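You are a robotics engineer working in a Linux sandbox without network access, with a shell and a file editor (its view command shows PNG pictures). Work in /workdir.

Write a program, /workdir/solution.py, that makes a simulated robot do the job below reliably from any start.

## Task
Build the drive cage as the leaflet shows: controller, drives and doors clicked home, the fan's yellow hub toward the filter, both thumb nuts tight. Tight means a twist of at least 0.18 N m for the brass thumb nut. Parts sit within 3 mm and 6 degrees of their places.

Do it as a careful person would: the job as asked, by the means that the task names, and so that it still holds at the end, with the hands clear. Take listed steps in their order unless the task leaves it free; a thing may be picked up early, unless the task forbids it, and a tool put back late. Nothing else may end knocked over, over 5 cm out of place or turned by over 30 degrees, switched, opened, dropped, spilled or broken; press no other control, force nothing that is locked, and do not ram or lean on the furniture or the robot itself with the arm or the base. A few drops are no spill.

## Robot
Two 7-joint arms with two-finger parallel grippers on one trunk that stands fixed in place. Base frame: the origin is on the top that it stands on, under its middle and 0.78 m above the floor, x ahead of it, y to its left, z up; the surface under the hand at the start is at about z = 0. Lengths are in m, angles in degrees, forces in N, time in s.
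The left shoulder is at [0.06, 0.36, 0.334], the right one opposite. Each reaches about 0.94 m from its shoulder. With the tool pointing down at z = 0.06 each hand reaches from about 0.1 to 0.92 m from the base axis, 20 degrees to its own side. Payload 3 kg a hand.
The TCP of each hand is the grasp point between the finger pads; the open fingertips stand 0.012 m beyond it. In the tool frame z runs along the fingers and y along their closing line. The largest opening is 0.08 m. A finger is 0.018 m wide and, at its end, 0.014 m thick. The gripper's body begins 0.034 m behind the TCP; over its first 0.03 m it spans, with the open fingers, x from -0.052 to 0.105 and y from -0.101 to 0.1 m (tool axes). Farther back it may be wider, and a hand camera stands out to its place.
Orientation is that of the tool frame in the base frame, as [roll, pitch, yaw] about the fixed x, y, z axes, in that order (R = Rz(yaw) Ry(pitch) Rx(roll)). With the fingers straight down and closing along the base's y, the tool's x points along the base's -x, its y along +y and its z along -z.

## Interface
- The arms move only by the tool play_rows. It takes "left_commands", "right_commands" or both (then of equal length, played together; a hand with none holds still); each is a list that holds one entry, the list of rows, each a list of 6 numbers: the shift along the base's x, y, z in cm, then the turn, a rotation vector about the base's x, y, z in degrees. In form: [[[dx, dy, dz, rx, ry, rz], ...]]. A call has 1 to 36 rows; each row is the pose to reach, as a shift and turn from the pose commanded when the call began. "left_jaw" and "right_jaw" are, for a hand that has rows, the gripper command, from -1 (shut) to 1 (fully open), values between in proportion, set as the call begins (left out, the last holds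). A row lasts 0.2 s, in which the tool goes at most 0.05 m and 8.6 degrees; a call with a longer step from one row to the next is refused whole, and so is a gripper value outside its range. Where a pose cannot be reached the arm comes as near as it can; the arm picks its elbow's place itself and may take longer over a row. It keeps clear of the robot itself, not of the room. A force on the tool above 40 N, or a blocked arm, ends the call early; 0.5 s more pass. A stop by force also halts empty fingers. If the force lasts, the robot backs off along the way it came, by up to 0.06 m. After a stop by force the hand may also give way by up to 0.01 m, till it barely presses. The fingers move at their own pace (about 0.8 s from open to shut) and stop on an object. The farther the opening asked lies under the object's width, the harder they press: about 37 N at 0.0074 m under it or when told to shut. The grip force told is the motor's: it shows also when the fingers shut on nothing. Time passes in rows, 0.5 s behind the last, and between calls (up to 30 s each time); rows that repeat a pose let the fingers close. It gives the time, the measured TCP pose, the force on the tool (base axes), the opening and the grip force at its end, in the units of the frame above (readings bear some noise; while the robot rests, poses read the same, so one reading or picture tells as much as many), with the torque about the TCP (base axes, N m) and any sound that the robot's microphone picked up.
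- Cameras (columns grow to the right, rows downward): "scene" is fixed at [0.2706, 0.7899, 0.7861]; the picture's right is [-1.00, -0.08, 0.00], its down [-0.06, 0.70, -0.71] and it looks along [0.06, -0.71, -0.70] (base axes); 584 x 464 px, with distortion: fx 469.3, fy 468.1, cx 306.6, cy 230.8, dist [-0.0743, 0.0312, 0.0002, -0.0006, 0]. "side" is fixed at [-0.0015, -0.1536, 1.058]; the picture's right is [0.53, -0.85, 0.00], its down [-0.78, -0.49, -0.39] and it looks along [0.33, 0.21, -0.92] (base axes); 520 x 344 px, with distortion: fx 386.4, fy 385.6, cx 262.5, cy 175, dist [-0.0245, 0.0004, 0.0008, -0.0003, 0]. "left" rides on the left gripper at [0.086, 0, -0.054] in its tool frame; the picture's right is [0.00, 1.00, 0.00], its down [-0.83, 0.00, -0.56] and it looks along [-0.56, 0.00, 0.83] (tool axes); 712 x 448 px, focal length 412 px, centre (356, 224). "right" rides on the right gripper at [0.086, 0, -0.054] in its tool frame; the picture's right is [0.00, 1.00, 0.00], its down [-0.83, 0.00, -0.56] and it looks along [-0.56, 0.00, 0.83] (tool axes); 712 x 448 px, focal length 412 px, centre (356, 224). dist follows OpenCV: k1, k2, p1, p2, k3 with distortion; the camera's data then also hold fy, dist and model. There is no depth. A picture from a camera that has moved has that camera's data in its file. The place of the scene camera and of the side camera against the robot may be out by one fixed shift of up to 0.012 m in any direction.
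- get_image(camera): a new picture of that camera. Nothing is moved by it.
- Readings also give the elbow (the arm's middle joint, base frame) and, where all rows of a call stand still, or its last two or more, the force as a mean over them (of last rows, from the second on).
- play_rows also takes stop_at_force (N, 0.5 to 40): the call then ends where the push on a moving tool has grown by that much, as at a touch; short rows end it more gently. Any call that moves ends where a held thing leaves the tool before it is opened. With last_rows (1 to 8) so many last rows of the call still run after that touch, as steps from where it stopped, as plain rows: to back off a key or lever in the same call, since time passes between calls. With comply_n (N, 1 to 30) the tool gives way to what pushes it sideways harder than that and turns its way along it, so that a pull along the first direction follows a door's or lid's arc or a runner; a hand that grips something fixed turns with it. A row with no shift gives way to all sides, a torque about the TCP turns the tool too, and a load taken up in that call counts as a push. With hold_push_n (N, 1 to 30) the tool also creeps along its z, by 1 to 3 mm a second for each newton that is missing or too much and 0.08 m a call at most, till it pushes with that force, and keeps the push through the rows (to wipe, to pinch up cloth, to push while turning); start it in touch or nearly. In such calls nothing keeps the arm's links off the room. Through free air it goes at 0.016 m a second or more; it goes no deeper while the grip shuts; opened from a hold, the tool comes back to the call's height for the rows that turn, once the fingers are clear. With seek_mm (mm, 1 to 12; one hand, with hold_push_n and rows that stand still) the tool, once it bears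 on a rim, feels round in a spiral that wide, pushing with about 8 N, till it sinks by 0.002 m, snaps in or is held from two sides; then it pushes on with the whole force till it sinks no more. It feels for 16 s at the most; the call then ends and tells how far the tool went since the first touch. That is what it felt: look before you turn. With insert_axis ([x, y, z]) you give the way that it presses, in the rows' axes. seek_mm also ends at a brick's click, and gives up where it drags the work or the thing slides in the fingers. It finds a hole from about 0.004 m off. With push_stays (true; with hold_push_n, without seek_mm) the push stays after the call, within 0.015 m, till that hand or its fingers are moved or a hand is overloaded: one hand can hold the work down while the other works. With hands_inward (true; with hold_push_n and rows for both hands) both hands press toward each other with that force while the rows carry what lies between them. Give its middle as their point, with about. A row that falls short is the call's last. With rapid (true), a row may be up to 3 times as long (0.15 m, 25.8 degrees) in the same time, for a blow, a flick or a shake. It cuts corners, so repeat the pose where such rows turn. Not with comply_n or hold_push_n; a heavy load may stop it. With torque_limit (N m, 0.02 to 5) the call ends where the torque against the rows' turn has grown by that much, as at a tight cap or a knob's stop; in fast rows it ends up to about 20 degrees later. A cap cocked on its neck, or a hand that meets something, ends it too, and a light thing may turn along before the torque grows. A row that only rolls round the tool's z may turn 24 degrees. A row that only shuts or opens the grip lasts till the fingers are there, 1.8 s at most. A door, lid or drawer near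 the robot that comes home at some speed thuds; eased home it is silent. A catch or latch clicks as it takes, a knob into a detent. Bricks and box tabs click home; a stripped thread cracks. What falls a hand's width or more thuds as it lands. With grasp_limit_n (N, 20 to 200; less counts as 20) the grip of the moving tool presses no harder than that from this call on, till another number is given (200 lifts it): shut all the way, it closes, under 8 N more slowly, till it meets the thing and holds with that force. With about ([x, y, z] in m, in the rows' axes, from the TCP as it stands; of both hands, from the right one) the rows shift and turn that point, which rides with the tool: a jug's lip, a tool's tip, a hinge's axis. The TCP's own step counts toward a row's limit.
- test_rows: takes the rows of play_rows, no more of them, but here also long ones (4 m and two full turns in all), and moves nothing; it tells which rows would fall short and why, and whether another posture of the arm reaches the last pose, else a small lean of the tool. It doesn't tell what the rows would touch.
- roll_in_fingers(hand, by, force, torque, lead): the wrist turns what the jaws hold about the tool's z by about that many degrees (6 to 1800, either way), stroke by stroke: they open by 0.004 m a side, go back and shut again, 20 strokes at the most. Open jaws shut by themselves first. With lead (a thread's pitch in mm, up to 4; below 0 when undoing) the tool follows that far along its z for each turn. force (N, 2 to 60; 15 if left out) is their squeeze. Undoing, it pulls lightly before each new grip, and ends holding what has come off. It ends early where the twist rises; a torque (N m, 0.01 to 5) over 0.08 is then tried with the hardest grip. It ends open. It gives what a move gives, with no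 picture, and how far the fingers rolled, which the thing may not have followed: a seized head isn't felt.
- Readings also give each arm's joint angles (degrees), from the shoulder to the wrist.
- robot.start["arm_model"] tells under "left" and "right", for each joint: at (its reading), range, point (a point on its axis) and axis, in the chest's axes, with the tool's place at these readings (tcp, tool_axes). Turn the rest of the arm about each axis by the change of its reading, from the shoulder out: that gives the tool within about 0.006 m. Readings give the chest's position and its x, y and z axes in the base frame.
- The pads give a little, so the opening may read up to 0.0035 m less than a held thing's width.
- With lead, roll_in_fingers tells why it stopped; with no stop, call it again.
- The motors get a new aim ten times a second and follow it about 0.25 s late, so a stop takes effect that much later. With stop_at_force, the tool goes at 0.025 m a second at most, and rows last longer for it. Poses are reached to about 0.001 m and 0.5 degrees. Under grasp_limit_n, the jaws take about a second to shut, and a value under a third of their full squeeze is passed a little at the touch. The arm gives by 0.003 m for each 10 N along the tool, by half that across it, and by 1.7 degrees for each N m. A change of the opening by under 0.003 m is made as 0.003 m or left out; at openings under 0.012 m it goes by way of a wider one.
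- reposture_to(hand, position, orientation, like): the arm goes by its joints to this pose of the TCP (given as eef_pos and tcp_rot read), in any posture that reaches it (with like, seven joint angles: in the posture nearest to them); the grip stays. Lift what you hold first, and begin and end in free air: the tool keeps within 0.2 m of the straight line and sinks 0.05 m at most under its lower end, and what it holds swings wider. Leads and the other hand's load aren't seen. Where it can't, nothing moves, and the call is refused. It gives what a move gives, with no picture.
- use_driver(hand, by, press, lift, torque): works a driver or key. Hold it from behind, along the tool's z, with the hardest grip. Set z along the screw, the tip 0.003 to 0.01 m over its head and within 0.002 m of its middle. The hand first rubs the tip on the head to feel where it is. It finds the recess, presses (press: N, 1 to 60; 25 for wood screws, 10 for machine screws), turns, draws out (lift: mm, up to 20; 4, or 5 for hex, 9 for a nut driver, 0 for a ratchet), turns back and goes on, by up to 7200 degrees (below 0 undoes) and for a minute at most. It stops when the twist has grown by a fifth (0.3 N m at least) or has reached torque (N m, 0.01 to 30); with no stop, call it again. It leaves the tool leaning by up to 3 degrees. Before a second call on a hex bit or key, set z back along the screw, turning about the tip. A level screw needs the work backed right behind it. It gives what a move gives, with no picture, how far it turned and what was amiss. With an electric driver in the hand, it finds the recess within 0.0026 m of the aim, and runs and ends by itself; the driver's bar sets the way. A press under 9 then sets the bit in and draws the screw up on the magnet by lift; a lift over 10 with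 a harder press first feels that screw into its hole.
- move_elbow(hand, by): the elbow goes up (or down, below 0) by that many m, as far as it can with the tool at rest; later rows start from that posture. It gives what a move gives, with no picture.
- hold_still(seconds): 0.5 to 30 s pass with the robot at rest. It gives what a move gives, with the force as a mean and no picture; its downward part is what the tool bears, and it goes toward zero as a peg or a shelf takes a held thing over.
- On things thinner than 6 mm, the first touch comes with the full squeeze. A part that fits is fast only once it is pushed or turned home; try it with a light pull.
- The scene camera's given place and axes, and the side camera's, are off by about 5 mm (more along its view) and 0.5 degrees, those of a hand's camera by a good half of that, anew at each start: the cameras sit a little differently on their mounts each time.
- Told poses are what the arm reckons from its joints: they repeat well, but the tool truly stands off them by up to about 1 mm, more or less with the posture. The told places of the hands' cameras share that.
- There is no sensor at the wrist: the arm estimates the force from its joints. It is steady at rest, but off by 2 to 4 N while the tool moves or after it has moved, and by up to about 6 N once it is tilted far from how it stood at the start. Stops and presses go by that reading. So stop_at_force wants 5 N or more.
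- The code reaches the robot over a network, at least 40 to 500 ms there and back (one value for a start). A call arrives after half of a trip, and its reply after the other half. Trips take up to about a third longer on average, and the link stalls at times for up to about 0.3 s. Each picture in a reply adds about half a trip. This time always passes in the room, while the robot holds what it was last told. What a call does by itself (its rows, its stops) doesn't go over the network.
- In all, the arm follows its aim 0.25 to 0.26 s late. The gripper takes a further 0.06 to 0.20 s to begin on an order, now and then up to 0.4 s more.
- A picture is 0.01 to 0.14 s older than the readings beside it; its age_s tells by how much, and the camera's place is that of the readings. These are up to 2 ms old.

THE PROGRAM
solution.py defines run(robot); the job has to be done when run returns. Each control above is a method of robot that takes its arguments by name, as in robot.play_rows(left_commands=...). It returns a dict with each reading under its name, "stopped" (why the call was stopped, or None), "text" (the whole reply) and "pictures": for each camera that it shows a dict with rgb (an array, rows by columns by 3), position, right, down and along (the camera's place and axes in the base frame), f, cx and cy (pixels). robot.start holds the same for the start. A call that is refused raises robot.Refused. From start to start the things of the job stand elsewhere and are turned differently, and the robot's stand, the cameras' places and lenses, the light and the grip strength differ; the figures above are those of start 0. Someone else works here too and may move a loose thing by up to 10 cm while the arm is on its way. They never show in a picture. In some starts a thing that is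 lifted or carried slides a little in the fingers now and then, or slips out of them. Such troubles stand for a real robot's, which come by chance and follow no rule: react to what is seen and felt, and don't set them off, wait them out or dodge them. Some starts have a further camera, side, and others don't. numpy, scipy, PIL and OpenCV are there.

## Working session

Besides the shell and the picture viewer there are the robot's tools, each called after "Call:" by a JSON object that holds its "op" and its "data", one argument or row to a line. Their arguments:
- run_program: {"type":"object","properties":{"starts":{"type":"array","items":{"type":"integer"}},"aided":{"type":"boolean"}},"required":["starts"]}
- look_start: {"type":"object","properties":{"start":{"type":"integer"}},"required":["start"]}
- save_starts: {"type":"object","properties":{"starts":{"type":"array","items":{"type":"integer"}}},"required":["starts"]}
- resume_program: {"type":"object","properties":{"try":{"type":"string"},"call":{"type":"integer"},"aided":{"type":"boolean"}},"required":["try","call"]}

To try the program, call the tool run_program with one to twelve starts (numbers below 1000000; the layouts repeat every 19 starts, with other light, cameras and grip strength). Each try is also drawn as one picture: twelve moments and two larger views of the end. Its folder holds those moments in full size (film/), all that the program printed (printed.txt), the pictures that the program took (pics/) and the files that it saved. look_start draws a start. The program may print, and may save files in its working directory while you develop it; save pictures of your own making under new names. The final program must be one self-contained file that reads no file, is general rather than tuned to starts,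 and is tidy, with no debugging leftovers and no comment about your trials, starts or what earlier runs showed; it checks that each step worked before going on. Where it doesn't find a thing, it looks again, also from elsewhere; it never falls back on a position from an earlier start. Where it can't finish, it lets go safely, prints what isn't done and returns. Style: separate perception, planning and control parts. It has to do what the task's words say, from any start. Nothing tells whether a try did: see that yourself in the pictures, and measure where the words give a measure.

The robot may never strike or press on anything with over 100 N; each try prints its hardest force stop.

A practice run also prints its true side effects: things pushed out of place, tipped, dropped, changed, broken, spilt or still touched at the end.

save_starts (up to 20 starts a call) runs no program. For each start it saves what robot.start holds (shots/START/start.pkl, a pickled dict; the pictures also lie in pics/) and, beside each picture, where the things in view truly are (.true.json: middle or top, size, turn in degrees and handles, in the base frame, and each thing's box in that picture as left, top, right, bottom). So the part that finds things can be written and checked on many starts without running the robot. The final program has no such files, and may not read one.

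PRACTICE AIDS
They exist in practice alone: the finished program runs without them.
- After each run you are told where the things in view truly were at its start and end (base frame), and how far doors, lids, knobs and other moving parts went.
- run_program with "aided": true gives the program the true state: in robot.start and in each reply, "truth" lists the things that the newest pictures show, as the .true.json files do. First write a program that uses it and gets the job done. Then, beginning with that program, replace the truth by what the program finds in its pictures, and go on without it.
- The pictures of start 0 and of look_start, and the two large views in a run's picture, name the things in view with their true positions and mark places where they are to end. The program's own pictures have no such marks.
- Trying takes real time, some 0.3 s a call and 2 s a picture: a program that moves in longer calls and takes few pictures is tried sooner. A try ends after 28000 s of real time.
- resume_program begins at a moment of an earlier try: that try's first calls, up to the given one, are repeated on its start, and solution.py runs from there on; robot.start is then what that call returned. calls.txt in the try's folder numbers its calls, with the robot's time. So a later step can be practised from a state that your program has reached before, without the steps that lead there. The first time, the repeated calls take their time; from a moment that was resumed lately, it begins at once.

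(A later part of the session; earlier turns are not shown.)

```bash
cd /workdir; python3 - <<'E'
import json,pickle,cv2,numpy as np
for s in range(19):
    st=pickle.load(open(f'shots/{s}/start.pkl','rb'))
    d=json.load(open(f'shots/{s}/pics/000_scene.true.json'))
    print('start',s,list(st['pictures']),st['left_eef_pos'],st['right_eef_pos'],st['chest position'],{c:(p['rgb'].shape[:2],p['f']) for c,p in st['pictures'].items()})
    print('    scene',st['pictures']['scene']['position'], st['pictures'].get('side',{}).get('position'))
    for e in d['things']: print('     ',e['name'],e['centre'],e['size'],e['yaw'],e['tilt'])
E
```

```text
start 0 ['scene', 'right', 'left', 'side'] [0.5435, 0.2098, 0.342] [0.5539, -0.184, 0.3156] [0.0001, 0.0001, 0.3341] {'scene': ((464, 584), 469.3), 'right': ((448, 712), 411.9), 'left': ((448, 712), 411.9), 'side': ((344, 520), 386.4)}
    scene [0.2706 0.7899 0.7861] [-0.0015 -0.1536  1.058 ]
      cage fan [0.305, -0.248, 0.043] [0.015, 0.07, 0.07] -73.0 0
      dust filter [0.377, 0.466, 0.072] [0.005, 0.07, 0.128] -97.0 0
      lock bar [0.463, -0.129, 0.019] [0.22, 0.018, 0.008] -96.0 0
      slim drive [0.358, 0.312, 0.058] [0.007, 0.07, 0.1] -97.0 0
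      slim drive [0.362, 0.341, 0.058] [0.007, 0.07, 0.1] -97.0 0
      slim drive [0.365, 0.371, 0.058] [0.007, 0.07, 0.1] -97.0 0
      slim drive [0.369, 0.401, 0.058] [0.007, 0.07, 0.1] -97.0 0
      bay door [0.512, 0.17, 0.011] [0.022, 0.08, 0.029] -63.0 90
      bay door [0.229, 0.133, 0.011] [0.022, 0.08, 0.029] 138.0 90
      bay door [0.232, -0.307, 0.011] [0.022, 0.08, 0.029] 63.0 90
      bay door [0.466, 0.066, 0.011] [0.022, 0.08, 0.029] -8.0 90
      brass thumb nut [0.179, 0.045, 0.007] [0.026, 0.026, 0.013] -82.0 0
      brass thumb nut [0.532, -0.161, 0.007] [0.026, 0.026, 0.013] -49.0 0
      controller board [0.373, 0.43, 0.063] [0.008, 0.07, 0.11] -97.0 1
      drive cage leaflet [0.695, 0.067, 0.133] [0.42, 0.193, 0.265] -89.0 0
      lock bar rest [0.443, -0.127, 0.008] [0.24, 0.08, 0.015] -96.0 0
start 1 ['scene', 'right', 'left', 'side'] [0.3863, 0.4407, 0.2902] [0.5736, 0.0193, 0.362] [-0.0001, -0.0001, 0.334] {'scene': ((464, 584), 474.0), 'right': ((448, 712), 411.9), 'left': ((448, 712), 411.9), 'side': ((344, 520), 380.1)}
    scene [-0.1335 -0.2894  0.8816] [0.963  0.5084 0.6816]
      cage fan [0.277, -0.179, 0.043] [0.015, 0.07, 0.07] -92.0 0
      dust filter [0.337, 0.574, 0.072] [0.005, 0.07, 0.128] -106.0 0
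      lock bar [0.41, -0.105, 0.019] [0.22, 0.018, 0.008] -90.0 0
      slim drive [0.294, 0.424, 0.058] [0.007, 0.07, 0.1] -106.0 0
      slim drive [0.302, 0.453, 0.058] [0.007, 0.07, 0.1] -106.0 0
      slim drive [0.31, 0.482, 0.058] [0.007, 0.07, 0.1] -106.0 0
      slim drive [0.318, 0.511, 0.058] [0.007, 0.07, 0.1] -106.0 0
      bay door [0.565, -0.01, 0.011] [0.022, 0.08, 0.029] -155.0 90
      bay door [0.417, 0.232, 0.011] [0.022, 0.08, 0.029] -55.0 90
      bay door [0.188, -0.089, 0.011] [0.022, 0.08, 0.029] 173.0 90
      bay door [0.188, 0.066, 0.011] [0.022, 0.08, 0.029] -179.0 90
      brass thumb nut [0.468, 0.127, 0.007] [0.026, 0.026, 0.013] 16.0 0
      brass thumb nut [0.135, -0.235, 0.007] [0.026, 0.026, 0.013] 66.0 0
      controller board [0.327, 0.539, 0.063] [0.008, 0.07, 0.11] -106.0 1
      drive rest [0.315, 0.499, 0.014] [0.196, 0.1, 0.028] -106.0 0
      drive cage frame [0.29, 0.18, 0.083] [0.212, 0.08, 0.146] -90.0 0
start 2 ['scene', 'right', 'left', 'side'] [0.6689, 0.1439, 0.3206] [0.4681, -0.2655, 0.3599] [0.0001, 0.0001, 0.334] {'scene': ((464, 584), 465.5), 'right': ((448, 712), 411.9), 'left': ((448, 712), 411.9), 'side': ((344, 520), 402.8)}
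    scene [ 0.8714 -0.5843  0.7539] [-0.0173 -0.0947  1.0853]
      cage fan [0.315, -0.328, 0.043] [0.015, 0.07, 0.07] -90.0 0
      dust filter [0.257, 0.396, 0.072] [0.005, 0.07, 0.128] -96.0 0
      lock bar [0.458, -0.297, 0.019] [0.22, 0.018, 0.008] -88.0 0
      slim drive [0.241, 0.241, 0.058] [0.007, 0.07, 0.1] -96.0 0
      slim drive [0.244, 0.271, 0.058] [0.007, 0.07, 0.1] -96.0 0
      slim drive [0.247, 0.3, 0.058] [0.007, 0.07, 0.1] -96.0 0
      slim drive [0.25, 0.33, 0.058] [0.007, 0.07, 0.1] -96.0 0
      bay door [0.233, -0.01, 0.011] [0.022, 0.08, 0.029] -96.0 90
      bay door [0.5, -0.073, 0.011] [0.022, 0.08, 0.029] 108.0 90
      bay door [0.355, -0.42, 0.011] [0.022, 0.08, 0.029] 168.0 90
      bay door [0.193, -0.245, 0.011] [0.022, 0.08, 0.029] -90.0 90
      brass thumb nut [0.528, -0.255, 0.007] [0.026, 0.026, 0.013] -36.0 0
      brass thumb nut [0.331, -0.113, 0.007] [0.026, 0.026, 0.013] 52.0 0
      controller board [0.253, 0.36, 0.063] [0.008, 0.07, 0.11] -96.0 1
      drive cage leaflet [0.709, -0.052, 0.133] [0.42, 0.193, 0.265] -96.0 0
      lock bar rest [0.438, -0.298, 0.008] [0.24, 0.08, 0.015] -88.0 0
start 3 ['scene', 'right', 'left', 'side'] [0.5139, 0.0568, 0.3459] [0.5088, -0.3354, 0.2927] [-0.0001, 0.0002, 0.3341] {'scene': ((464, 584), 593.4), 'right': ((448, 712), 411.9), 'left': ((448, 712), 411.9), 'side': ((344, 520), 357.4)}
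    scene [0.3442 0.979  0.8451] [-0.017   0.1562  1.0105]
      cage fan [0.281, -0.347, 0.043] [0.015, 0.07, 0.07] -86.0 0
      dust filter [0.35, 0.294, 0.072] [0.005, 0.07, 0.128] -55.0 0
      lock bar [0.41, -0.305, 0.019] [0.22, 0.018, 0.008] -90.0 0
      slim drive [0.441, 0.167, 0.058] [0.007, 0.07, 0.1] -55.0 0
      slim drive [0.423, 0.191, 0.058] [0.007, 0.07, 0.1] -55.0 0
      slim drive [0.406, 0.216, 0.058] [0.007, 0.07, 0.1] -55.0 0
      slim drive [0.388, 0.24, 0.058] [0.007, 0.07, 0.1] -55.0 0
      bay door [0.481, -0.281, 0.011] [0.022, 0.08, 0.029] 97.0 90
      bay door [0.138, -0.066, 0.011] [0.022, 0.08, 0.029] 7.0 90
      bay door [0.174, -0.249, 0.013] [0.022, 0.08, 0.029] 130.0 35
      bay door [0.065, -0.09, 0.011] [0.022, 0.08, 0.029] -131.0 90
      brass thumb nut [0.228, -0.436, 0.007] [0.026, 0.026, 0.013] 76.0 0
      brass thumb nut [0.485, -0.228, 0.007] [0.026, 0.026, 0.013] 30.0 0
      controller board [0.371, 0.264, 0.063] [0.008, 0.07, 0.11] -55.0 1
      drive cage leaflet [0.657, 0.051, 0.133] [0.42, 0.193, 0.265] -94.0 0
      lock bar rest [0.39, -0.305, 0.008] [0.24, 0.08, 0.015] -90.0 0
start 4 ['scene', 'right', 'left', 'side'] [0.5131, 0.2699, 0.3475] [0.5097, -0.1463, 0.3892] [0.0002, 0.0001, 0.334] {'scene': ((464, 584), 593.4), 'right': ((448, 712), 411.9), 'left': ((448, 712), 411.9), 'side': ((344, 520), 455.0)}
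    scene [0.1734 0.9901 0.9618] [-0.5384  1.5083  1.5064]
      cage fan [0.28, -0.354, 0.043] [0.015, 0.07, 0.07] -89.0 0
      dust filter [0.337, 0.36, 0.072] [0.005, 0.07, 0.128] -54.0 0
      lock bar [0.432, -0.286, 0.019] [0.22, 0.018, 0.008] -102.0 0
      slim drive [0.429, 0.234, 0.058] [0.007, 0.07, 0.1] -54.0 0
      slim drive [0.412, 0.259, 0.058] [0.007, 0.07, 0.1] -54.0 0
      slim drive [0.394, 0.283, 0.058] [0.007, 0.07, 0.1] -54.0 0
      slim drive [0.376, 0.307, 0.058] [0.007, 0.07, 0.1] -54.0 0
      bay door [0.157, -0.14, 0.011] [0.022, 0.08, 0.029] -51.0 90
      bay door [0.163, 0.016, 0.011] [0.022, 0.08, 0.029] 57.0 90
      bay door [0.428, -0.037, 0.011] [0.022, 0.08, 0.029] 109.0 90
      bay door [0.408, -0.11, 0.011] [0.022, 0.08, 0.029] -75.0 90
      brass thumb nut [0.369, -0.32, 0.015] [0.026, 0.026, 0.013] -160.0 0
      brass thumb nut [0.198, -0.067, 0.007] [0.026, 0.026, 0.013] 72.0 0
      controller board [0.359, 0.331, 0.063] [0.008, 0.07, 0.11] -54.0 1
      drive cage leaflet [0.604, -0.077, 0.133] [0.42, 0.193, 0.265] -93.0 0
      drive rest [0.383, 0.297, 0.014] [0.196, 0.1, 0.028] -54.0 0
start 5 ['scene', 'right', 'left', 'side'] [0.5299, 0.4494, 0.2986] [0.5489, -0.1089, 0.3026] [0.0001, -0.0001, 0.3341] {'scene': ((464, 584), 593.4), 'right': ((448, 712), 411.9), 'left': ((448, 712), 411.9), 'side': ((344, 520), 455.0)}
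    scene [ 1.3728 -0.3624  1.3823] [0.0484 0.71   0.8517]
      cage fan [0.192, -0.186, 0.043] [0.015, 0.07, 0.07] -112.0 0
      dust filter [0.332, 0.502, 0.072] [0.005, 0.07, 0.128] -85.0 0
      lock bar [0.447, -0.191, 0.019] [0.22, 0.018, 0.008] -104.0 0
      slim drive [0.347, 0.347, 0.058] [0.007, 0.07, 0.1] -85.0 0
      slim drive [0.344, 0.377, 0.058] [0.007, 0.07, 0.1] -85.0 0
      slim drive [0.341, 0.407, 0.058] [0.007, 0.07, 0.1] -85.0 0
      slim drive [0.338, 0.437, 0.058] [0.007, 0.07, 0.1] -85.0 0
      bay door [0.568, -0.016, 0.011] [0.022, 0.08, 0.029] -52.0 90
      bay door [0.187, -0.101, 0.018] [0.022, 0.08, 0.029] 70.0 115
      bay door [0.55, -0.175, 0.011] [0.022, 0.08, 0.029] -1.0 90
      bay door [0.185, -0.236, 0.011] [0.022, 0.08, 0.029] 61.0 90
      brass thumb nut [0.511, 0.174, 0.007] [0.026, 0.026, 0.013] 54.0 0
      brass thumb nut [0.461, 0.122, 0.007] [0.026, 0.026, 0.013] 125.0 0
      controller board [0.335, 0.466, 0.063] [0.008, 0.07, 0.11] -85.0 1
      lock bar rest [0.427, -0.186, 0.008] [0.24, 0.08, 0.015] -104.0 0
      drive rest [0.339, 0.425, 0.014] [0.196, 0.1, 0.028] -85.0 0
start 6 ['scene', 'right', 'left', 'side'] [0.4851, 0.0162, 0.3739] [0.4748, -0.4242, 0.3552] [0.0002, 0.0001, 0.3341] {'scene': ((464, 584), 536.6), 'right': ((448, 712), 411.9), 'left': ((448, 712), 411.9), 'side': ((344, 520), 418.7)}
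    scene [0.1127 0.6261 0.7335] [0.6986 0.5457 0.7345]
      cage fan [0.315, -0.428, 0.043] [0.015, 0.07, 0.07] -90.0 0
      dust filter [0.252, 0.303, 0.072] [0.005, 0.07, 0.128] -88.0 0
      lock bar [0.484, -0.325, 0.019] [0.22, 0.018, 0.008] -89.0 0
      slim drive [0.259, 0.147, 0.058] [0.007, 0.07, 0.1] -88.0 0
      slim drive [0.258, 0.177, 0.058] [0.007, 0.07, 0.1] -88.0 0
      slim drive [0.256, 0.207, 0.058] [0.007, 0.07, 0.1] -88.0 0
      slim drive [0.255, 0.237, 0.058] [0.007, 0.07, 0.1] -88.0 0
      bay door [0.284, -0.522, 0.011] [0.022, 0.08, 0.029] -126.0 90
      bay door [0.342, -0.224, 0.013] [0.022, 0.08, 0.029] -98.0 35
      bay door [0.242, -0.201, 0.011] [0.022, 0.08, 0.029] -88.0 90
      bay door [0.203, -0.435, 0.011] [0.022, 0.08, 0.029] -115.0 90
      brass thumb nut [0.22, -0.082, 0.007] [0.026, 0.026, 0.013] -43.0 0
      brass thumb nut [0.593, -0.363, 0.007] [0.026, 0.026, 0.013] 40.0 0
      controller board [0.254, 0.266, 0.063] [0.008, 0.07, 0.11] -88.0 1
      drive cage frame [0.34, -0.07, 0.083] [0.212, 0.08, 0.146] -90.0 0
      lock bar rest [0.464, -0.326, 0.008] [0.24, 0.08, 0.015] -89.0 0
start 7 ['scene', 'right', 'left', 'side'] [0.6445, 0.2345, 0.3774] [0.4703, -0.2519, 0.3329] [-0.0, 0.0001, 0.3339] {'scene': ((464, 584), 463.3), 'right': ((448, 712), 411.9), 'left': ((448, 712), 411.9), 'side': ((344, 520), 455.0)}
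    scene [0.1589 0.7572 0.6577] [0.5681 1.3257 1.1499]
      cage fan [0.325, -0.326, 0.043] [0.015, 0.07, 0.07] -91.0 0
      dust filter [0.214, 0.383, 0.072] [0.005, 0.07, 0.128] -63.0 0
      lock bar [0.455, -0.228, 0.019] [0.22, 0.018, 0.008] -90.0 0
      slim drive [0.285, 0.244, 0.058] [0.007, 0.07, 0.1] -63.0 0
      slim drive [0.272, 0.27, 0.058] [0.007, 0.07, 0.1] -63.0 0
      slim drive [0.258, 0.297, 0.058] [0.007, 0.07, 0.1] -63.0 0
      slim drive [0.244, 0.324, 0.058] [0.007, 0.07, 0.1] -63.0 0
      bay door [0.503, 0.038, 0.011] [0.022, 0.08, 0.029] -157.0 90
      bay door [0.202, -0.297, 0.011] [0.022, 0.08, 0.029] 20.0 90
      bay door [0.304, -0.395, 0.011] [0.022, 0.08, 0.029] -110.0 90
      bay door [0.22, 0.03, 0.011] [0.022, 0.08, 0.029] -72.0 90
      brass thumb nut [0.439, -0.069, 0.007] [0.026, 0.026, 0.013] -95.0 0
      brass thumb nut [0.515, -0.156, 0.007] [0.026, 0.026, 0.013] 71.0 0
      controller board [0.231, 0.35, 0.063] [0.008, 0.07, 0.11] -63.0 1
      drive cage leaflet [0.669, 0.11, 0.133] [0.42, 0.193, 0.265] -89.0 0
      lock bar rest [0.435, -0.228, 0.008] [0.24, 0.08, 0.015] -90.0 0
start 8 ['scene', 'right', 'left', 'side'] [0.5967, 0.2271, 0.3764] [0.5078, -0.2202, 0.3552] [-0.0, -0.0002, 0.3339] {'scene': ((464, 584), 593.4), 'right': ((448, 712), 411.9), 'left': ((448, 712), 411.9), 'side': ((344, 520), 455.0)}
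    scene [ 0.8858 -0.5468  1.2325] [0.0024 0.0192 1.059 ]
      cage fan [0.381, -0.322, 0.043] [0.015, 0.07, 0.07] -85.0 0
      dust filter [0.453, 0.406, 0.072] [0.005, 0.07, 0.128] -109.0 0
      lock bar [0.532, -0.25, 0.019] [0.22, 0.018, 0.008] -88.0 0
      slim drive [0.402, 0.259, 0.058] [0.007, 0.07, 0.1] -109.0 0
      slim drive [0.412, 0.287, 0.058] [0.007, 0.07, 0.1] -109.0 0
      slim drive [0.421, 0.315, 0.058] [0.007, 0.07, 0.1] -109.0 0
      slim drive [0.431, 0.344, 0.058] [0.007, 0.07, 0.1] -109.0 0
      bay door [0.194, -0.066, 0.011] [0.022, 0.08, 0.029] -165.0 90
      bay door [0.476, -0.339, 0.019] [0.022, 0.08, 0.029] -171.0 90
      bay door [0.506, -0.084, 0.011] [0.022, 0.08, 0.029] 107.0 90
      bay door [0.392, -0.43, 0.011] [0.022, 0.08, 0.029] -137.0 90
      brass thumb nut [0.437, 0.02, 0.007] [0.026, 0.026, 0.013] -26.0 0
      brass thumb nut [0.465, -0.255, 0.01] [0.026, 0.026, 0.013] -121.0 41
      controller board [0.441, 0.372, 0.063] [0.008, 0.07, 0.11] -109.0 1
      drive cage leaflet [0.69, 0.091, 0.133] [0.42, 0.193, 0.265] -85.0 0
      lock bar rest [0.512, -0.251, 0.008] [0.24, 0.08, 0.015] -88.0 0
start 9 ['scene', 'right', 'left', 'side'] [0.5813, 0.2513, 0.3171] [0.4989, -0.1665, 0.3187] [0.0001, 0.0001, 0.3341] {'scene': ((464, 584), 489.3), 'right': ((448, 712), 411.9), 'left': ((448, 712), 411.9), 'side': ((344, 520), 455.0)}
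    scene [0.337  0.7201 0.7801] [-0.0204  0.0174  1.0351]
      cage fan [0.231, -0.291, 0.043] [0.015, 0.07, 0.07] -87.0 0
      dust filter [0.361, 0.409, 0.072] [0.005, 0.07, 0.128] -98.0 0
      lock bar [0.36, -0.205, 0.019] [0.22, 0.018, 0.008] -90.0 0
      slim drive [0.338, 0.255, 0.058] [0.007, 0.07, 0.1] -98.0 0
      slim drive [0.343, 0.285, 0.058] [0.007, 0.07, 0.1] -98.0 0
      slim drive [0.347, 0.314, 0.058] [0.007, 0.07, 0.1] -98.0 0
      slim drive [0.351, 0.344, 0.058] [0.007, 0.07, 0.1] -98.0 0
      bay door [0.134, -0.098, 0.011] [0.022, 0.08, 0.029] 0.0 90
      bay door [0.388, 0.1, 0.011] [0.022, 0.08, 0.029] 51.0 90
      bay door [0.433, -0.225, 0.011] [0.022, 0.08, 0.029] 87.0 90
      bay door [0.131, -0.023, 0.011] [0.022, 0.08, 0.029] -60.0 90
      brass thumb nut [0.464, -0.175, 0.007] [0.026, 0.026, 0.013] 111.0 0
      brass thumb nut [0.397, -0.028, 0.007] [0.026, 0.026, 0.013] 98.0 0
      controller board [0.356, 0.373, 0.063] [0.008, 0.07, 0.11] -98.0 1
      drive cage leaflet [0.557, 0.077, 0.133] [0.42, 0.193, 0.265] -93.0 0
      lock bar rest [0.34, -0.205, 0.008] [0.24, 0.08, 0.015] -90.0 0
start 10 ['scene', 'right', 'left', 'side'] [0.6409, 0.2582, 0.3617] [0.5348, -0.2026, 0.3338] [-0.0002, -0.0, 0.334] {'scene': ((464, 584), 425.4), 'right': ((448, 712), 411.9), 'left': ((448, 712), 411.9), 'side': ((344, 520), 455.0)}
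    scene [ 0.806  -0.283   0.9205] [0.0958 0.0908 1.061 ]
      cage fan [0.324, -0.346, 0.043] [0.015, 0.07, 0.07] -92.0 0
      dust filter [0.441, 0.38, 0.072] [0.005, 0.07, 0.128] -125.0 0
      lock bar [0.459, -0.248, 0.019] [0.22, 0.018, 0.008] -90.0 0
      slim drive [0.351, 0.252, 0.058] [0.007, 0.07, 0.1] -125.0 0
      slim drive [0.368, 0.277, 0.058] [0.007, 0.07, 0.1] -125.0 0
      slim drive [0.385, 0.301, 0.058] [0.007, 0.07, 0.1] -125.0 0
      slim drive [0.403, 0.326, 0.058] [0.007, 0.07, 0.1] -125.0 0
      bay door [0.447, -0.008, 0.011] [0.022, 0.08, 0.029] 20.0 90
      bay door [0.532, -0.2, 0.011] [0.022, 0.08, 0.029] 1.0 90
      bay door [0.517, -0.049, 0.011] [0.022, 0.08, 0.029] 137.0 90
      bay door [0.194, -0.264, 0.011] [0.022, 0.08, 0.029] 107.0 90
      brass thumb nut [0.618, -0.27, 0.007] [0.026, 0.026, 0.013] 29.0 0
      brass thumb nut [0.599, -0.188, 0.007] [0.026, 0.026, 0.013] 36.0 0
      controller board [0.42, 0.35, 0.063] [0.008, 0.07, 0.11] -125.0 1
      drive cage leaflet [0.677, 0.165, 0.133] [0.42, 0.193, 0.265] -92.0 0
      lock bar rest [0.439, -0.248, 0.008] [0.24, 0.08, 0.015] -90.0 0
start 11 ['scene', 'right', 'left', 'side'] [0.5147, 0.3818, 0.3889] [0.5647, -0.0794, 0.3472] [0.0001, -0.0001, 0.3338] {'scene': ((464, 584), 509.3), 'right': ((448, 712), 411.9), 'left': ((448, 712), 411.9), 'side': ((344, 520), 455.0)}
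    scene [0.2641 0.7973 0.8237] [-0.6477  1.0362  1.3091]
      cage fan [0.144, -0.193, 0.043] [0.015, 0.07, 0.07] -122.0 0
      dust filter [0.227, 0.45, 0.072] [0.005, 0.07, 0.128] -55.0 0
      lock bar [0.4, -0.148, 0.019] [0.22, 0.018, 0.008] -87.0 0
      slim drive [0.316, 0.322, 0.058] [0.007, 0.07, 0.1] -55.0 0
      slim drive [0.299, 0.346, 0.058] [0.007, 0.07, 0.1] -55.0 0
      slim drive [0.282, 0.371, 0.058] [0.007, 0.07, 0.1] -55.0 0
      slim drive [0.265, 0.395, 0.058] [0.007, 0.07, 0.1] -55.0 0
      bay door [0.452, 0.162, 0.011] [0.022, 0.08, 0.029] 92.0 90
      bay door [0.508, -0.27, 0.011] [0.022, 0.08, 0.029] -28.0 90
      bay door [0.107, -0.095, 0.011] [0.022, 0.08, 0.029] 14.0 90
      bay door [0.546, -0.038, 0.011] [0.022, 0.08, 0.029] 22.0 90
      brass thumb nut [0.477, -0.028, 0.007] [0.026, 0.026, 0.013] 27.0 0
      brass thumb nut [0.272, -0.323, 0.007] [0.026, 0.026, 0.013] -36.0 0
      controller board [0.248, 0.42, 0.063] [0.008, 0.07, 0.11] -55.0 1
      drive cage leaflet [0.665, 0.265, 0.133] [0.42, 0.193, 0.265] -80.0 0
      lock bar rest [0.38, -0.149, 0.008] [0.24, 0.08, 0.015] -87.0 0
start 12 ['scene', 'right', 'left', 'side'] [0.5828, 0.3269, 0.35] [0.6448, -0.2557, 0.3113] [-0.0, -0.0, 0.334] {'scene': ((464, 584), 513.8), 'right': ((448, 712), 411.9), 'left': ((448, 712), 411.9), 'side': ((344, 520), 416.8)}
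    scene [0.0662 0.831  0.7015] [ 1.0698 -0.0142  0.7016]
      cage fan [0.265, -0.228, 0.043] [0.015, 0.07, 0.07] -90.0 0
      dust filter [0.354, 0.468, 0.072] [0.005, 0.07, 0.128] -125.0 0
      lock bar [0.41, -0.155, 0.019] [0.22, 0.018, 0.008] -90.0 0
      slim drive [0.265, 0.339, 0.058] [0.007, 0.07, 0.1] -125.0 0
      slim drive [0.282, 0.364, 0.058] [0.007, 0.07, 0.1] -125.0 0
      slim drive [0.299, 0.389, 0.058] [0.007, 0.07, 0.1] -125.0 0
      slim drive [0.316, 0.413, 0.058] [0.007, 0.07, 0.1] -125.0 0
      bay door [0.387, 0.074, 0.011] [0.022, 0.08, 0.029] 14.0 90
      bay door [0.307, -0.061, 0.02] [0.022, 0.08, 0.029] 14.0 87
      bay door [0.178, -0.143, 0.011] [0.022, 0.08, 0.029] -10.0 90
      bay door [0.463, -0.121, 0.011] [0.022, 0.08, 0.029] -9.0 90
      brass thumb nut [0.526, -0.205, 0.007] [0.026, 0.026, 0.013] 146.0 0
      brass thumb nut [0.368, -0.332, 0.007] [0.026, 0.026, 0.013] -1.0 0
      controller board [0.333, 0.437, 0.063] [0.008, 0.07, 0.11] -125.0 1
      drive cage leaflet [0.616, 0.115, 0.133] [0.42, 0.193, 0.265] -90.0 0
      lock bar rest [0.39, -0.155, 0.008] [0.24, 0.08, 0.015] -90.0 0
start 13 ['scene', 'right', 'left', 'side'] [0.4891, 0.4605, 0.3367] [0.5767, -0.0977, 0.3257] [-0.0, 0.0001, 0.334] {'scene': ((464, 584), 566.5), 'right': ((448, 712), 411.9), 'left': ((448, 712), 411.9), 'side': ((344, 520), 455.0)}
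    scene [0.0379 0.7188 0.8572] [1.1291 0.4443 1.1036]
      cage fan [0.193, -0.249, 0.043] [0.015, 0.07, 0.07] -121.0 0
      dust filter [0.333, 0.495, 0.072] [0.005, 0.07, 0.128] -64.0 0
      lock bar [0.469, -0.106, 0.019] [0.22, 0.018, 0.008] -86.0 0
      slim drive [0.402, 0.355, 0.058] [0.007, 0.07, 0.1] -64.0 0
      slim drive [0.389, 0.382, 0.058] [0.007, 0.07, 0.1] -64.0 0
      slim drive [0.375, 0.409, 0.058] [0.007, 0.07, 0.1] -64.0 0
      slim drive [0.362, 0.436, 0.058] [0.007, 0.07, 0.1] -64.0 0
      bay door [0.394, -0.265, 0.011] [0.022, 0.08, 0.029] 159.0 90
      bay door [0.428, 0.099, 0.011] [0.022, 0.08, 0.029] -152.0 90
      bay door [0.229, -0.005, 0.011] [0.022, 0.08, 0.029] -54.0 90
      bay door [0.331, -0.039, 0.013] [0.022, 0.08, 0.029] -105.0 35
      brass thumb nut [0.571, 0.013, 0.007] [0.026, 0.026, 0.013] 13.0 0
      brass thumb nut [0.558, -0.089, 0.007] [0.026, 0.026, 0.013] 36.0 0
      controller board [0.349, 0.463, 0.063] [0.008, 0.07, 0.11] -64.0 1
      drive cage leaflet [0.724, 0.079, 0.133] [0.42, 0.193, 0.265] -90.0 0
      lock bar rest [0.449, -0.108, 0.008] [0.24, 0.08, 0.015] -86.0 0
start 14 ['scene', 'right', 'left', 'side'] [0.4923, 0.1742, 0.3671] [0.5376, -0.2029, 0.297] [0.0, -0.0, 0.3338] {'scene': ((464, 584), 543.1), 'right': ((448, 712), 411.9), 'left': ((448, 712), 411.9), 'side': ((344, 520), 367.7)}
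    scene [0.2447 0.5862 0.8661] [ 0.0524 -0.0725  1.0712]
      cage fan [0.176, -0.206, 0.043] [0.015, 0.07, 0.07] -91.0 0
      dust filter [0.261, 0.373, 0.072] [0.005, 0.07, 0.128] -80.0 0
      lock bar [0.349, -0.289, 0.019] [0.22, 0.018, 0.008] -75.0 0
      slim drive [0.288, 0.219, 0.058] [0.007, 0.07, 0.1] -80.0 0
      slim drive [0.283, 0.249, 0.058] [0.007, 0.07, 0.1] -80.0 0
      slim drive [0.277, 0.278, 0.058] [0.007, 0.07, 0.1] -80.0 0
      slim drive [0.272, 0.308, 0.058] [0.007, 0.07, 0.1] -80.0 0
      bay door [0.511, -0.247, 0.011] [0.022, 0.08, 0.029] -126.0 90
      bay door [0.046, -0.157, 0.011] [0.022, 0.08, 0.029] -74.0 90
      bay door [0.484, -0.159, 0.011] [0.022, 0.08, 0.029] 96.0 90
      bay door [0.467, 0.017, 0.011] [0.022, 0.08, 0.029] -170.0 90
      brass thumb nut [0.39, 0.001, 0.007] [0.026, 0.026, 0.013] 21.0 0
      brass thumb nut [0.467, -0.107, 0.007] [0.026, 0.026, 0.013] 157.0 0
      controller board [0.267, 0.337, 0.063] [0.008, 0.07, 0.11] -80.0 1
      drive cage leaflet [0.639, 0.115, 0.133] [0.42, 0.193, 0.265] -94.0 0
      lock bar rest [0.329, -0.294, 0.008] [0.24, 0.08, 0.015] -75.0 0
start 15 ['scene', 'right', 'left', 'side'] [0.4722, 0.2203, 0.354] [0.6673, -0.1973, 0.29] [-0.0, 0.0001, 0.334] {'scene': ((464, 584), 593.4), 'right': ((448, 712), 411.9), 'left': ((448, 712), 411.9), 'side': ((344, 520), 455.0)}
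    scene [0.0998 0.5861 0.8958] [1.0496 0.3692 1.1671]
      cage fan [0.319, -0.315, 0.043] [0.015, 0.07, 0.07] -89.0 0
      dust filter [0.296, 0.427, 0.072] [0.005, 0.07, 0.128] -115.0 0
      lock bar [0.46, -0.205, 0.019] [0.22, 0.018, 0.008] -90.0 0
      slim drive [0.23, 0.285, 0.058] [0.007, 0.07, 0.1] -115.0 0
      slim drive [0.242, 0.312, 0.058] [0.007, 0.07, 0.1] -115.0 0
      slim drive [0.255, 0.34, 0.058] [0.007, 0.07, 0.1] -115.0 0
      slim drive [0.268, 0.367, 0.058] [0.007, 0.07, 0.1] -115.0 0
      bay door [0.541, 0.037, 0.011] [0.022, 0.08, 0.029] -66.0 90
      bay door [0.512, -0.022, 0.011] [0.022, 0.08, 0.029] -88.0 90
      bay door [0.229, -0.16, 0.011] [0.022, 0.08, 0.029] 17.0 90
      bay door [0.203, 0.117, 0.011] [0.022, 0.08, 0.029] -7.0 90
      brass thumb nut [0.541, -0.093, 0.007] [0.026, 0.026, 0.013] 81.0 0
      brass thumb nut [0.537, -0.223, 0.007] [0.026, 0.026, 0.013] -149.0 0
      controller board [0.28, 0.393, 0.063] [0.008, 0.07, 0.11] -115.0 1
      drive cage frame [0.34, 0.08, 0.083] [0.212, 0.08, 0.146] -90.0 0
      drive cage leaflet [0.711, 0.159, 0.133] [0.42, 0.193, 0.265] -89.0 0
start 16 ['scene', 'right', 'left', 'side'] [0.6331, 0.2408, 0.3357] [0.511, -0.2743, 0.3501] [0.0001, -0.0001, 0.334] {'scene': ((464, 584), 467.0), 'right': ((448, 712), 411.9), 'left': ((448, 712), 411.9), 'side': ((344, 520), 426.0)}
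    scene [0.3339 0.7886 0.6622] [ 0.122  -0.0773  1.1169]
      cage fan [0.335, -0.348, 0.043] [0.015, 0.07, 0.07] -85.0 0
      dust filter [0.224, 0.407, 0.072] [0.005, 0.07, 0.128] -78.0 0
      lock bar [0.474, -0.221, 0.019] [0.22, 0.018, 0.008] -87.0 0
      slim drive [0.257, 0.255, 0.058] [0.007, 0.07, 0.1] -78.0 0
      slim drive [0.251, 0.284, 0.058] [0.007, 0.07, 0.1] -78.0 0
      slim drive [0.244, 0.313, 0.058] [0.007, 0.07, 0.1] -78.0 0
      slim drive [0.238, 0.343, 0.058] [0.007, 0.07, 0.1] -78.0 0
      bay door [0.458, -0.06, 0.011] [0.022, 0.08, 0.029] -98.0 90
      bay door [0.247, 0.0, 0.011] [0.022, 0.08, 0.029] 161.0 90
      bay door [0.273, -0.424, 0.011] [0.022, 0.08, 0.029] -28.0 90
      bay door [0.195, -0.137, 0.011] [0.022, 0.08, 0.029] 83.0 90
      brass thumb nut [0.434, -0.317, 0.015] [0.026, 0.026, 0.013] -96.0 0
      brass thumb nut [0.197, -0.08, 0.007] [0.026, 0.026, 0.013] -37.0 0
      controller board [0.232, 0.371, 0.063] [0.008, 0.07, 0.11] -78.0 1
      drive cage leaflet [0.712, 0.058, 0.133] [0.42, 0.193, 0.265] -91.0 0
      lock bar rest [0.454, -0.222, 0.008] [0.24, 0.08, 0.015] -87.0 0
start 17 ['scene', 'right', 'left', 'side'] [0.5477, 0.1874, 0.3401] [0.5103, -0.2745, 0.3412] [-0.0001, -0.0, 0.334] {'scene': ((464, 584), 456.6), 'right': ((448, 712), 411.9), 'left': ((448, 712), 411.9), 'side': ((344, 520), 455.0)}
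    scene [0.0798 0.7148 0.7026] [-0.0826  1.2569  1.2   ]
      cage fan [0.31, -0.347, 0.043] [0.015, 0.07, 0.07] -82.0 0
      dust filter [0.241, 0.384, 0.072] [0.005, 0.07, 0.128] -91.0 0
      lock bar [0.451, -0.284, 0.019] [0.22, 0.018, 0.008] -92.0 0
      slim drive [0.239, 0.228, 0.058] [0.007, 0.07, 0.1] -91.0 0
      slim drive [0.239, 0.258, 0.058] [0.007, 0.07, 0.1] -91.0 0
      slim drive [0.24, 0.288, 0.058] [0.007, 0.07, 0.1] -91.0 0
      slim drive [0.24, 0.318, 0.058] [0.007, 0.07, 0.1] -91.0 0
      bay door [0.467, 0.083, 0.011] [0.022, 0.08, 0.029] 171.0 90
      bay door [0.219, 0.059, 0.011] [0.022, 0.08, 0.029] -115.0 90
      bay door [0.274, -0.212, 0.02] [0.022, 0.08, 0.029] 99.0 86
      bay door [0.473, -0.097, 0.011] [0.022, 0.08, 0.029] -94.0 90
      brass thumb nut [0.25, -0.123, 0.007] [0.026, 0.026, 0.013] -78.0 0
      brass thumb nut [0.52, -0.163, 0.007] [0.026, 0.026, 0.013] -91.0 0
      controller board [0.241, 0.348, 0.063] [0.008, 0.07, 0.11] -91.0 1
      drive cage leaflet [0.685, 0.005, 0.133] [0.42, 0.193, 0.265] -93.0 0
      lock bar rest [0.431, -0.284, 0.008] [0.24, 0.08, 0.015] -92.0 0
start 18 ['scene', 'right', 'left', 'side'] [0.5428, 0.1984, 0.3164] [0.5072, -0.264, 0.3862] [0.0001, -0.0, 0.334] {'scene': ((464, 584), 593.4), 'right': ((448, 712), 411.9), 'left': ((448, 712), 411.9), 'side': ((344, 520), 455.0)}
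    scene [0.3306 1.0148 0.8402] [-0.1308  1.0903  1.3014]
      cage fan [0.254, -0.346, 0.043] [0.015, 0.07, 0.07] -95.0 0
      dust filter [0.336, 0.34, 0.072] [0.005, 0.07, 0.128] -53.0 0
      lock bar [0.46, -0.255, 0.019] [0.22, 0.018, 0.008] -90.0 0
      slim drive [0.431, 0.216, 0.058] [0.007, 0.07, 0.1] -53.0 0
      slim drive [0.412, 0.24, 0.058] [0.007, 0.07, 0.1] -53.0 0
      slim drive [0.394, 0.264, 0.058] [0.007, 0.07, 0.1] -53.0 0
      slim drive [0.376, 0.288, 0.058] [0.007, 0.07, 0.1] -53.0 0
      bay door [0.528, -0.15, 0.011] [0.022, 0.08, 0.029] -157.0 90
      bay door [0.465, 0.064, 0.011] [0.022, 0.08, 0.029] 174.0 90
      bay door [0.551, -0.243, 0.011] [0.022, 0.08, 0.029] -75.0 90
      bay door [0.157, -0.052, 0.011] [0.022, 0.08, 0.029] 125.0 90
      brass thumb nut [0.302, -0.434, 0.007] [0.026, 0.026, 0.013] -23.0 0
      brass thumb nut [0.434, -0.105, 0.007] [0.026, 0.026, 0.013] -142.0 0
      controller board [0.358, 0.311, 0.063] [0.008, 0.07, 0.11] -53.0 1
      drive cage leaflet [0.652, 0.143, 0.133] [0.42, 0.193, 0.265] -89.0 0
      drive rest [0.383, 0.278, 0.014] [0.196, 0.1, 0.028] -53.0 0
```

```bash
cd /workdir; mkdir -p v; python3 - <<'E'
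import cv2,numpy as np
for k,rng in enumerate([range(0,6),range(6,12),range(12,19)]):
    ims=[cv2.imread(f'shots/{s}/pics/000_scene.png') for s in rng]
    for s,i in zip(rng,ims): cv2.putText(i,str(s),(5,25),0,0.9,(0,255,255),2)
    while len(ims)%3: ims.append(np.zeros_like(ims[0]))
    cv2.imwrite(f'v/scene{k}.png',np.vstack([np.hstack(ims[i:i+3]) for i in range(0,len(ims),3)]))
E
```

```text
(no output)
```

View /workdir/v/scene0.png

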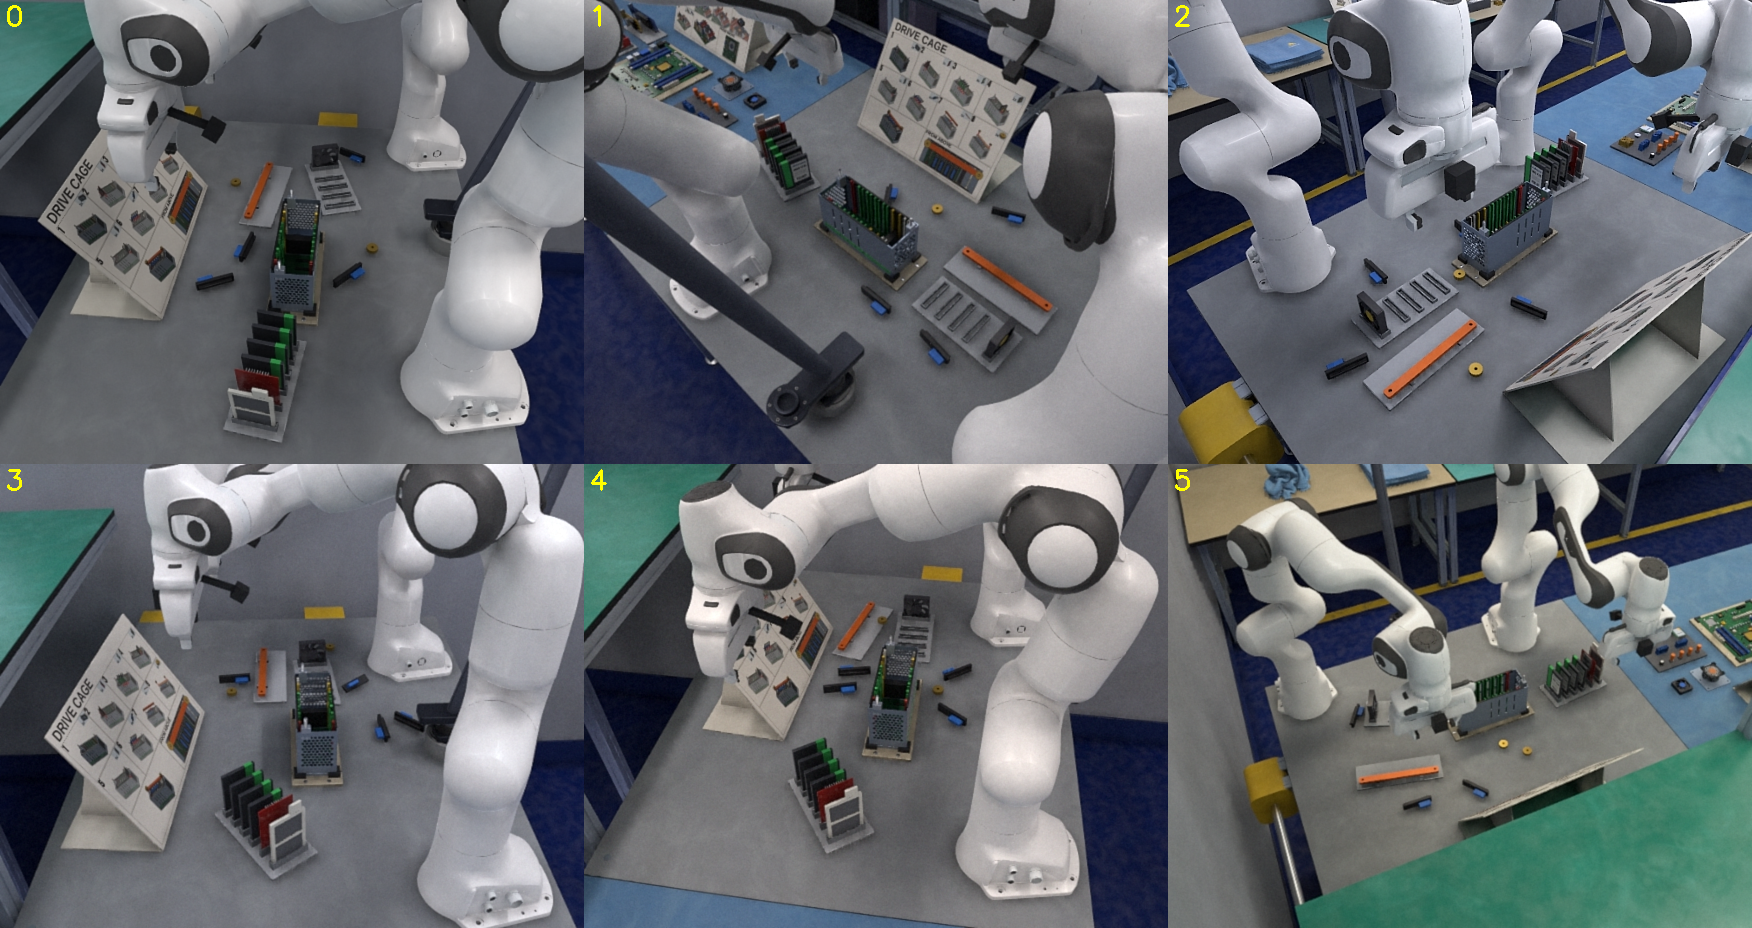

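View /workdir/v/scene1.png

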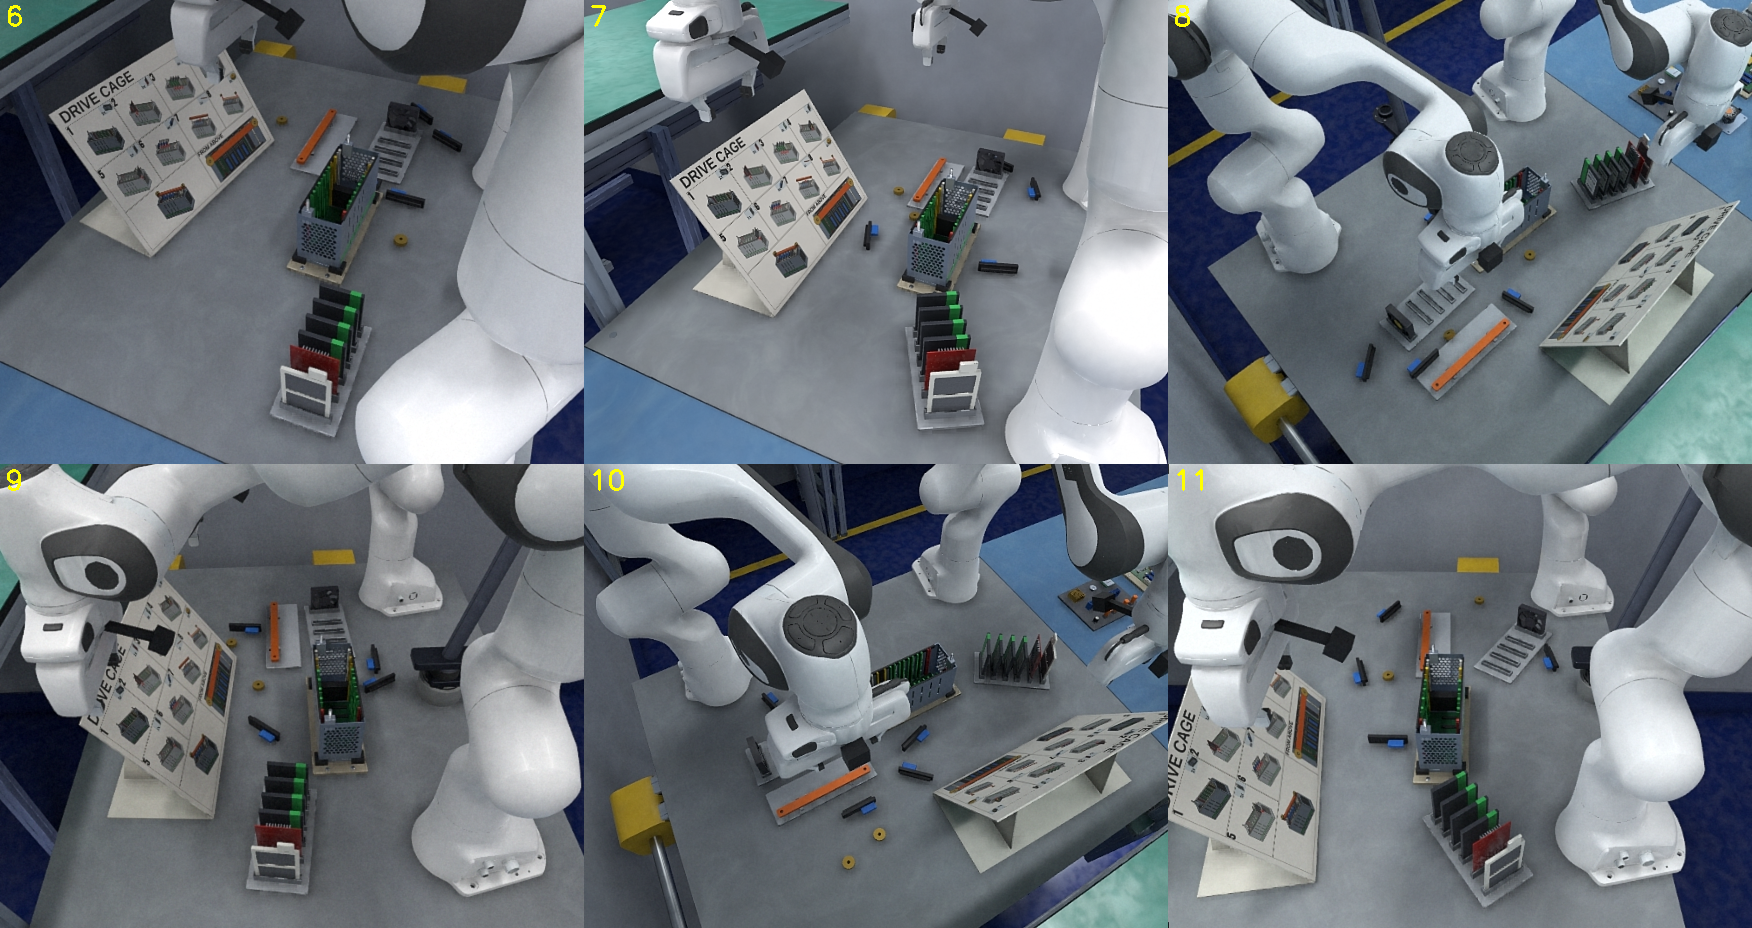

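```bash
cd /workdir; mkdir -p dev; cat > dev/base.py <<'E'
import numpy as np, cv2, time, pickle
from scipy.spatial.transform import Rotation as Rot

def Rz(d): return Rot.from_euler('z', d, degrees=True).as_matrix()
def Ry(d): return Rot.from_euler('y', d, degrees=True).as_matrix()
def Rx(d): return Rot.from_euler('x', d, degrees=True).as_matrix()
DOWN = np.diag([-1., 1., -1.])
CAM_T = np.array([0.086, 0, -0.054])
CAM_R = np.array([[0,1,0],[-0.827,0,-0.5624],[-0.5624,0,0.827]]).T

class Arm:
    def __init__(s, robot, hand):
        s.r, s.h = robot, hand
        s.take(robot.start); s.p, s.R = s.mp.copy(), s.mR.copy()
    def take(s, rep):
        s.rep = rep
        s.mp = np.array(rep[s.h+'_eef_pos'], float)
        s.mR = Rot.from_euler('xyz', rep[s.h+'_tcp_rot'], degrees=True).as_matrix()
    def move(s, p=None, R=None, jaw=None, step=0.04, astep=8, hold=1, **kw):
        p = s.p if p is None else np.array(p, float); R = s.R if R is None else R
        rv = Rot.from_matrix(R @ s.R.T).as_rotvec(degrees=True); d = p - s.p
        n = int(max(1, np.ceil(np.linalg.norm(d)/step), np.ceil(np.linalg.norm(rv)/astep)))
        if n + hold > 36:
            s.move(s.p + d/2, Rot.from_rotvec(rv/2, degrees=True).as_matrix() @ s.R, jaw, step, astep, 0, **kw)
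            return s.move(p, R, None, step, astep, hold, **kw)
        rows = [list(np.r_[d*100, rv]*min(1, (i+1)/n)) for i in range(n+hold)]
        a = {s.h+'_commands': [[[float(x) for x in r] for r in rows]]}
        if jaw is not None: a[s.h+'_jaw'] = jaw
        rep = s.r.play_rows(**a, **kw)
        s.take(rep)
        s.p, s.R = p, R
        if rep['stopped']:
            print('STOPPED', rep['stopped'])
            s.p, s.R = s.mp.copy(), s.mR.copy()
        return rep
    def cam_to(s, target, dist, yaw=0, pitch=0):
        """pitch: camera's angle from straight down, toward heading yaw"""
        R = Rz(yaw) @ Ry(34.2 - pitch) @ DOWN
        c = np.array(target) - dist * (R @ CAM_R[:, 2])
        return s.move(c - R @ CAM_T, R)
    def pic(s):
        rep = s.r.get_image(camera=s.h)
        return rep['pictures'][s.h]
E
cat dev/base.py > solution.py; cat >> solution.py <<'E'

def run(robot):
    L, R = Arm(robot, 'left'), Arm(robot, 'right')
    r = R.move([0.35, -0.4, 0.35])
    print(r['text']); print(r.keys(), r['pictures'].keys())
    for tgt in [(0.69,0.067,0.133)]:
        L.cam_to(tgt, 0.33, 0, 55); L.pic()
    for y in (0.19, 0.067, -0.06):
        for (x,z) in ((0.715,0.18),(0.66,0.10),(0.63,0.05)):
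            L.cam_to((x,y,z), 0.19, 0, 50); L.pic()
    L.move([0.4,0.1,0.3],DOWN)
    c=(0.32,0.1,0.13)
    L.cam_to(c, 0.25, 0, 0); L.pic()
    L.cam_to(c, 0.2, 0, 34); L.pic()
    for y in (0.04,0.1,0.16):
        L.cam_to((0.32,y,0.13), 0.15, 0, 10); L.pic()
    L.cam_to(c, 0.25, -90, 30); L.pic()
    L.cam_to(c, 0.25, 90, 30); r=L.pic()
    print(L.rep['text'])
    print(robot.get_image(camera='scene')['text'])
E
```

```text
(no output)
```

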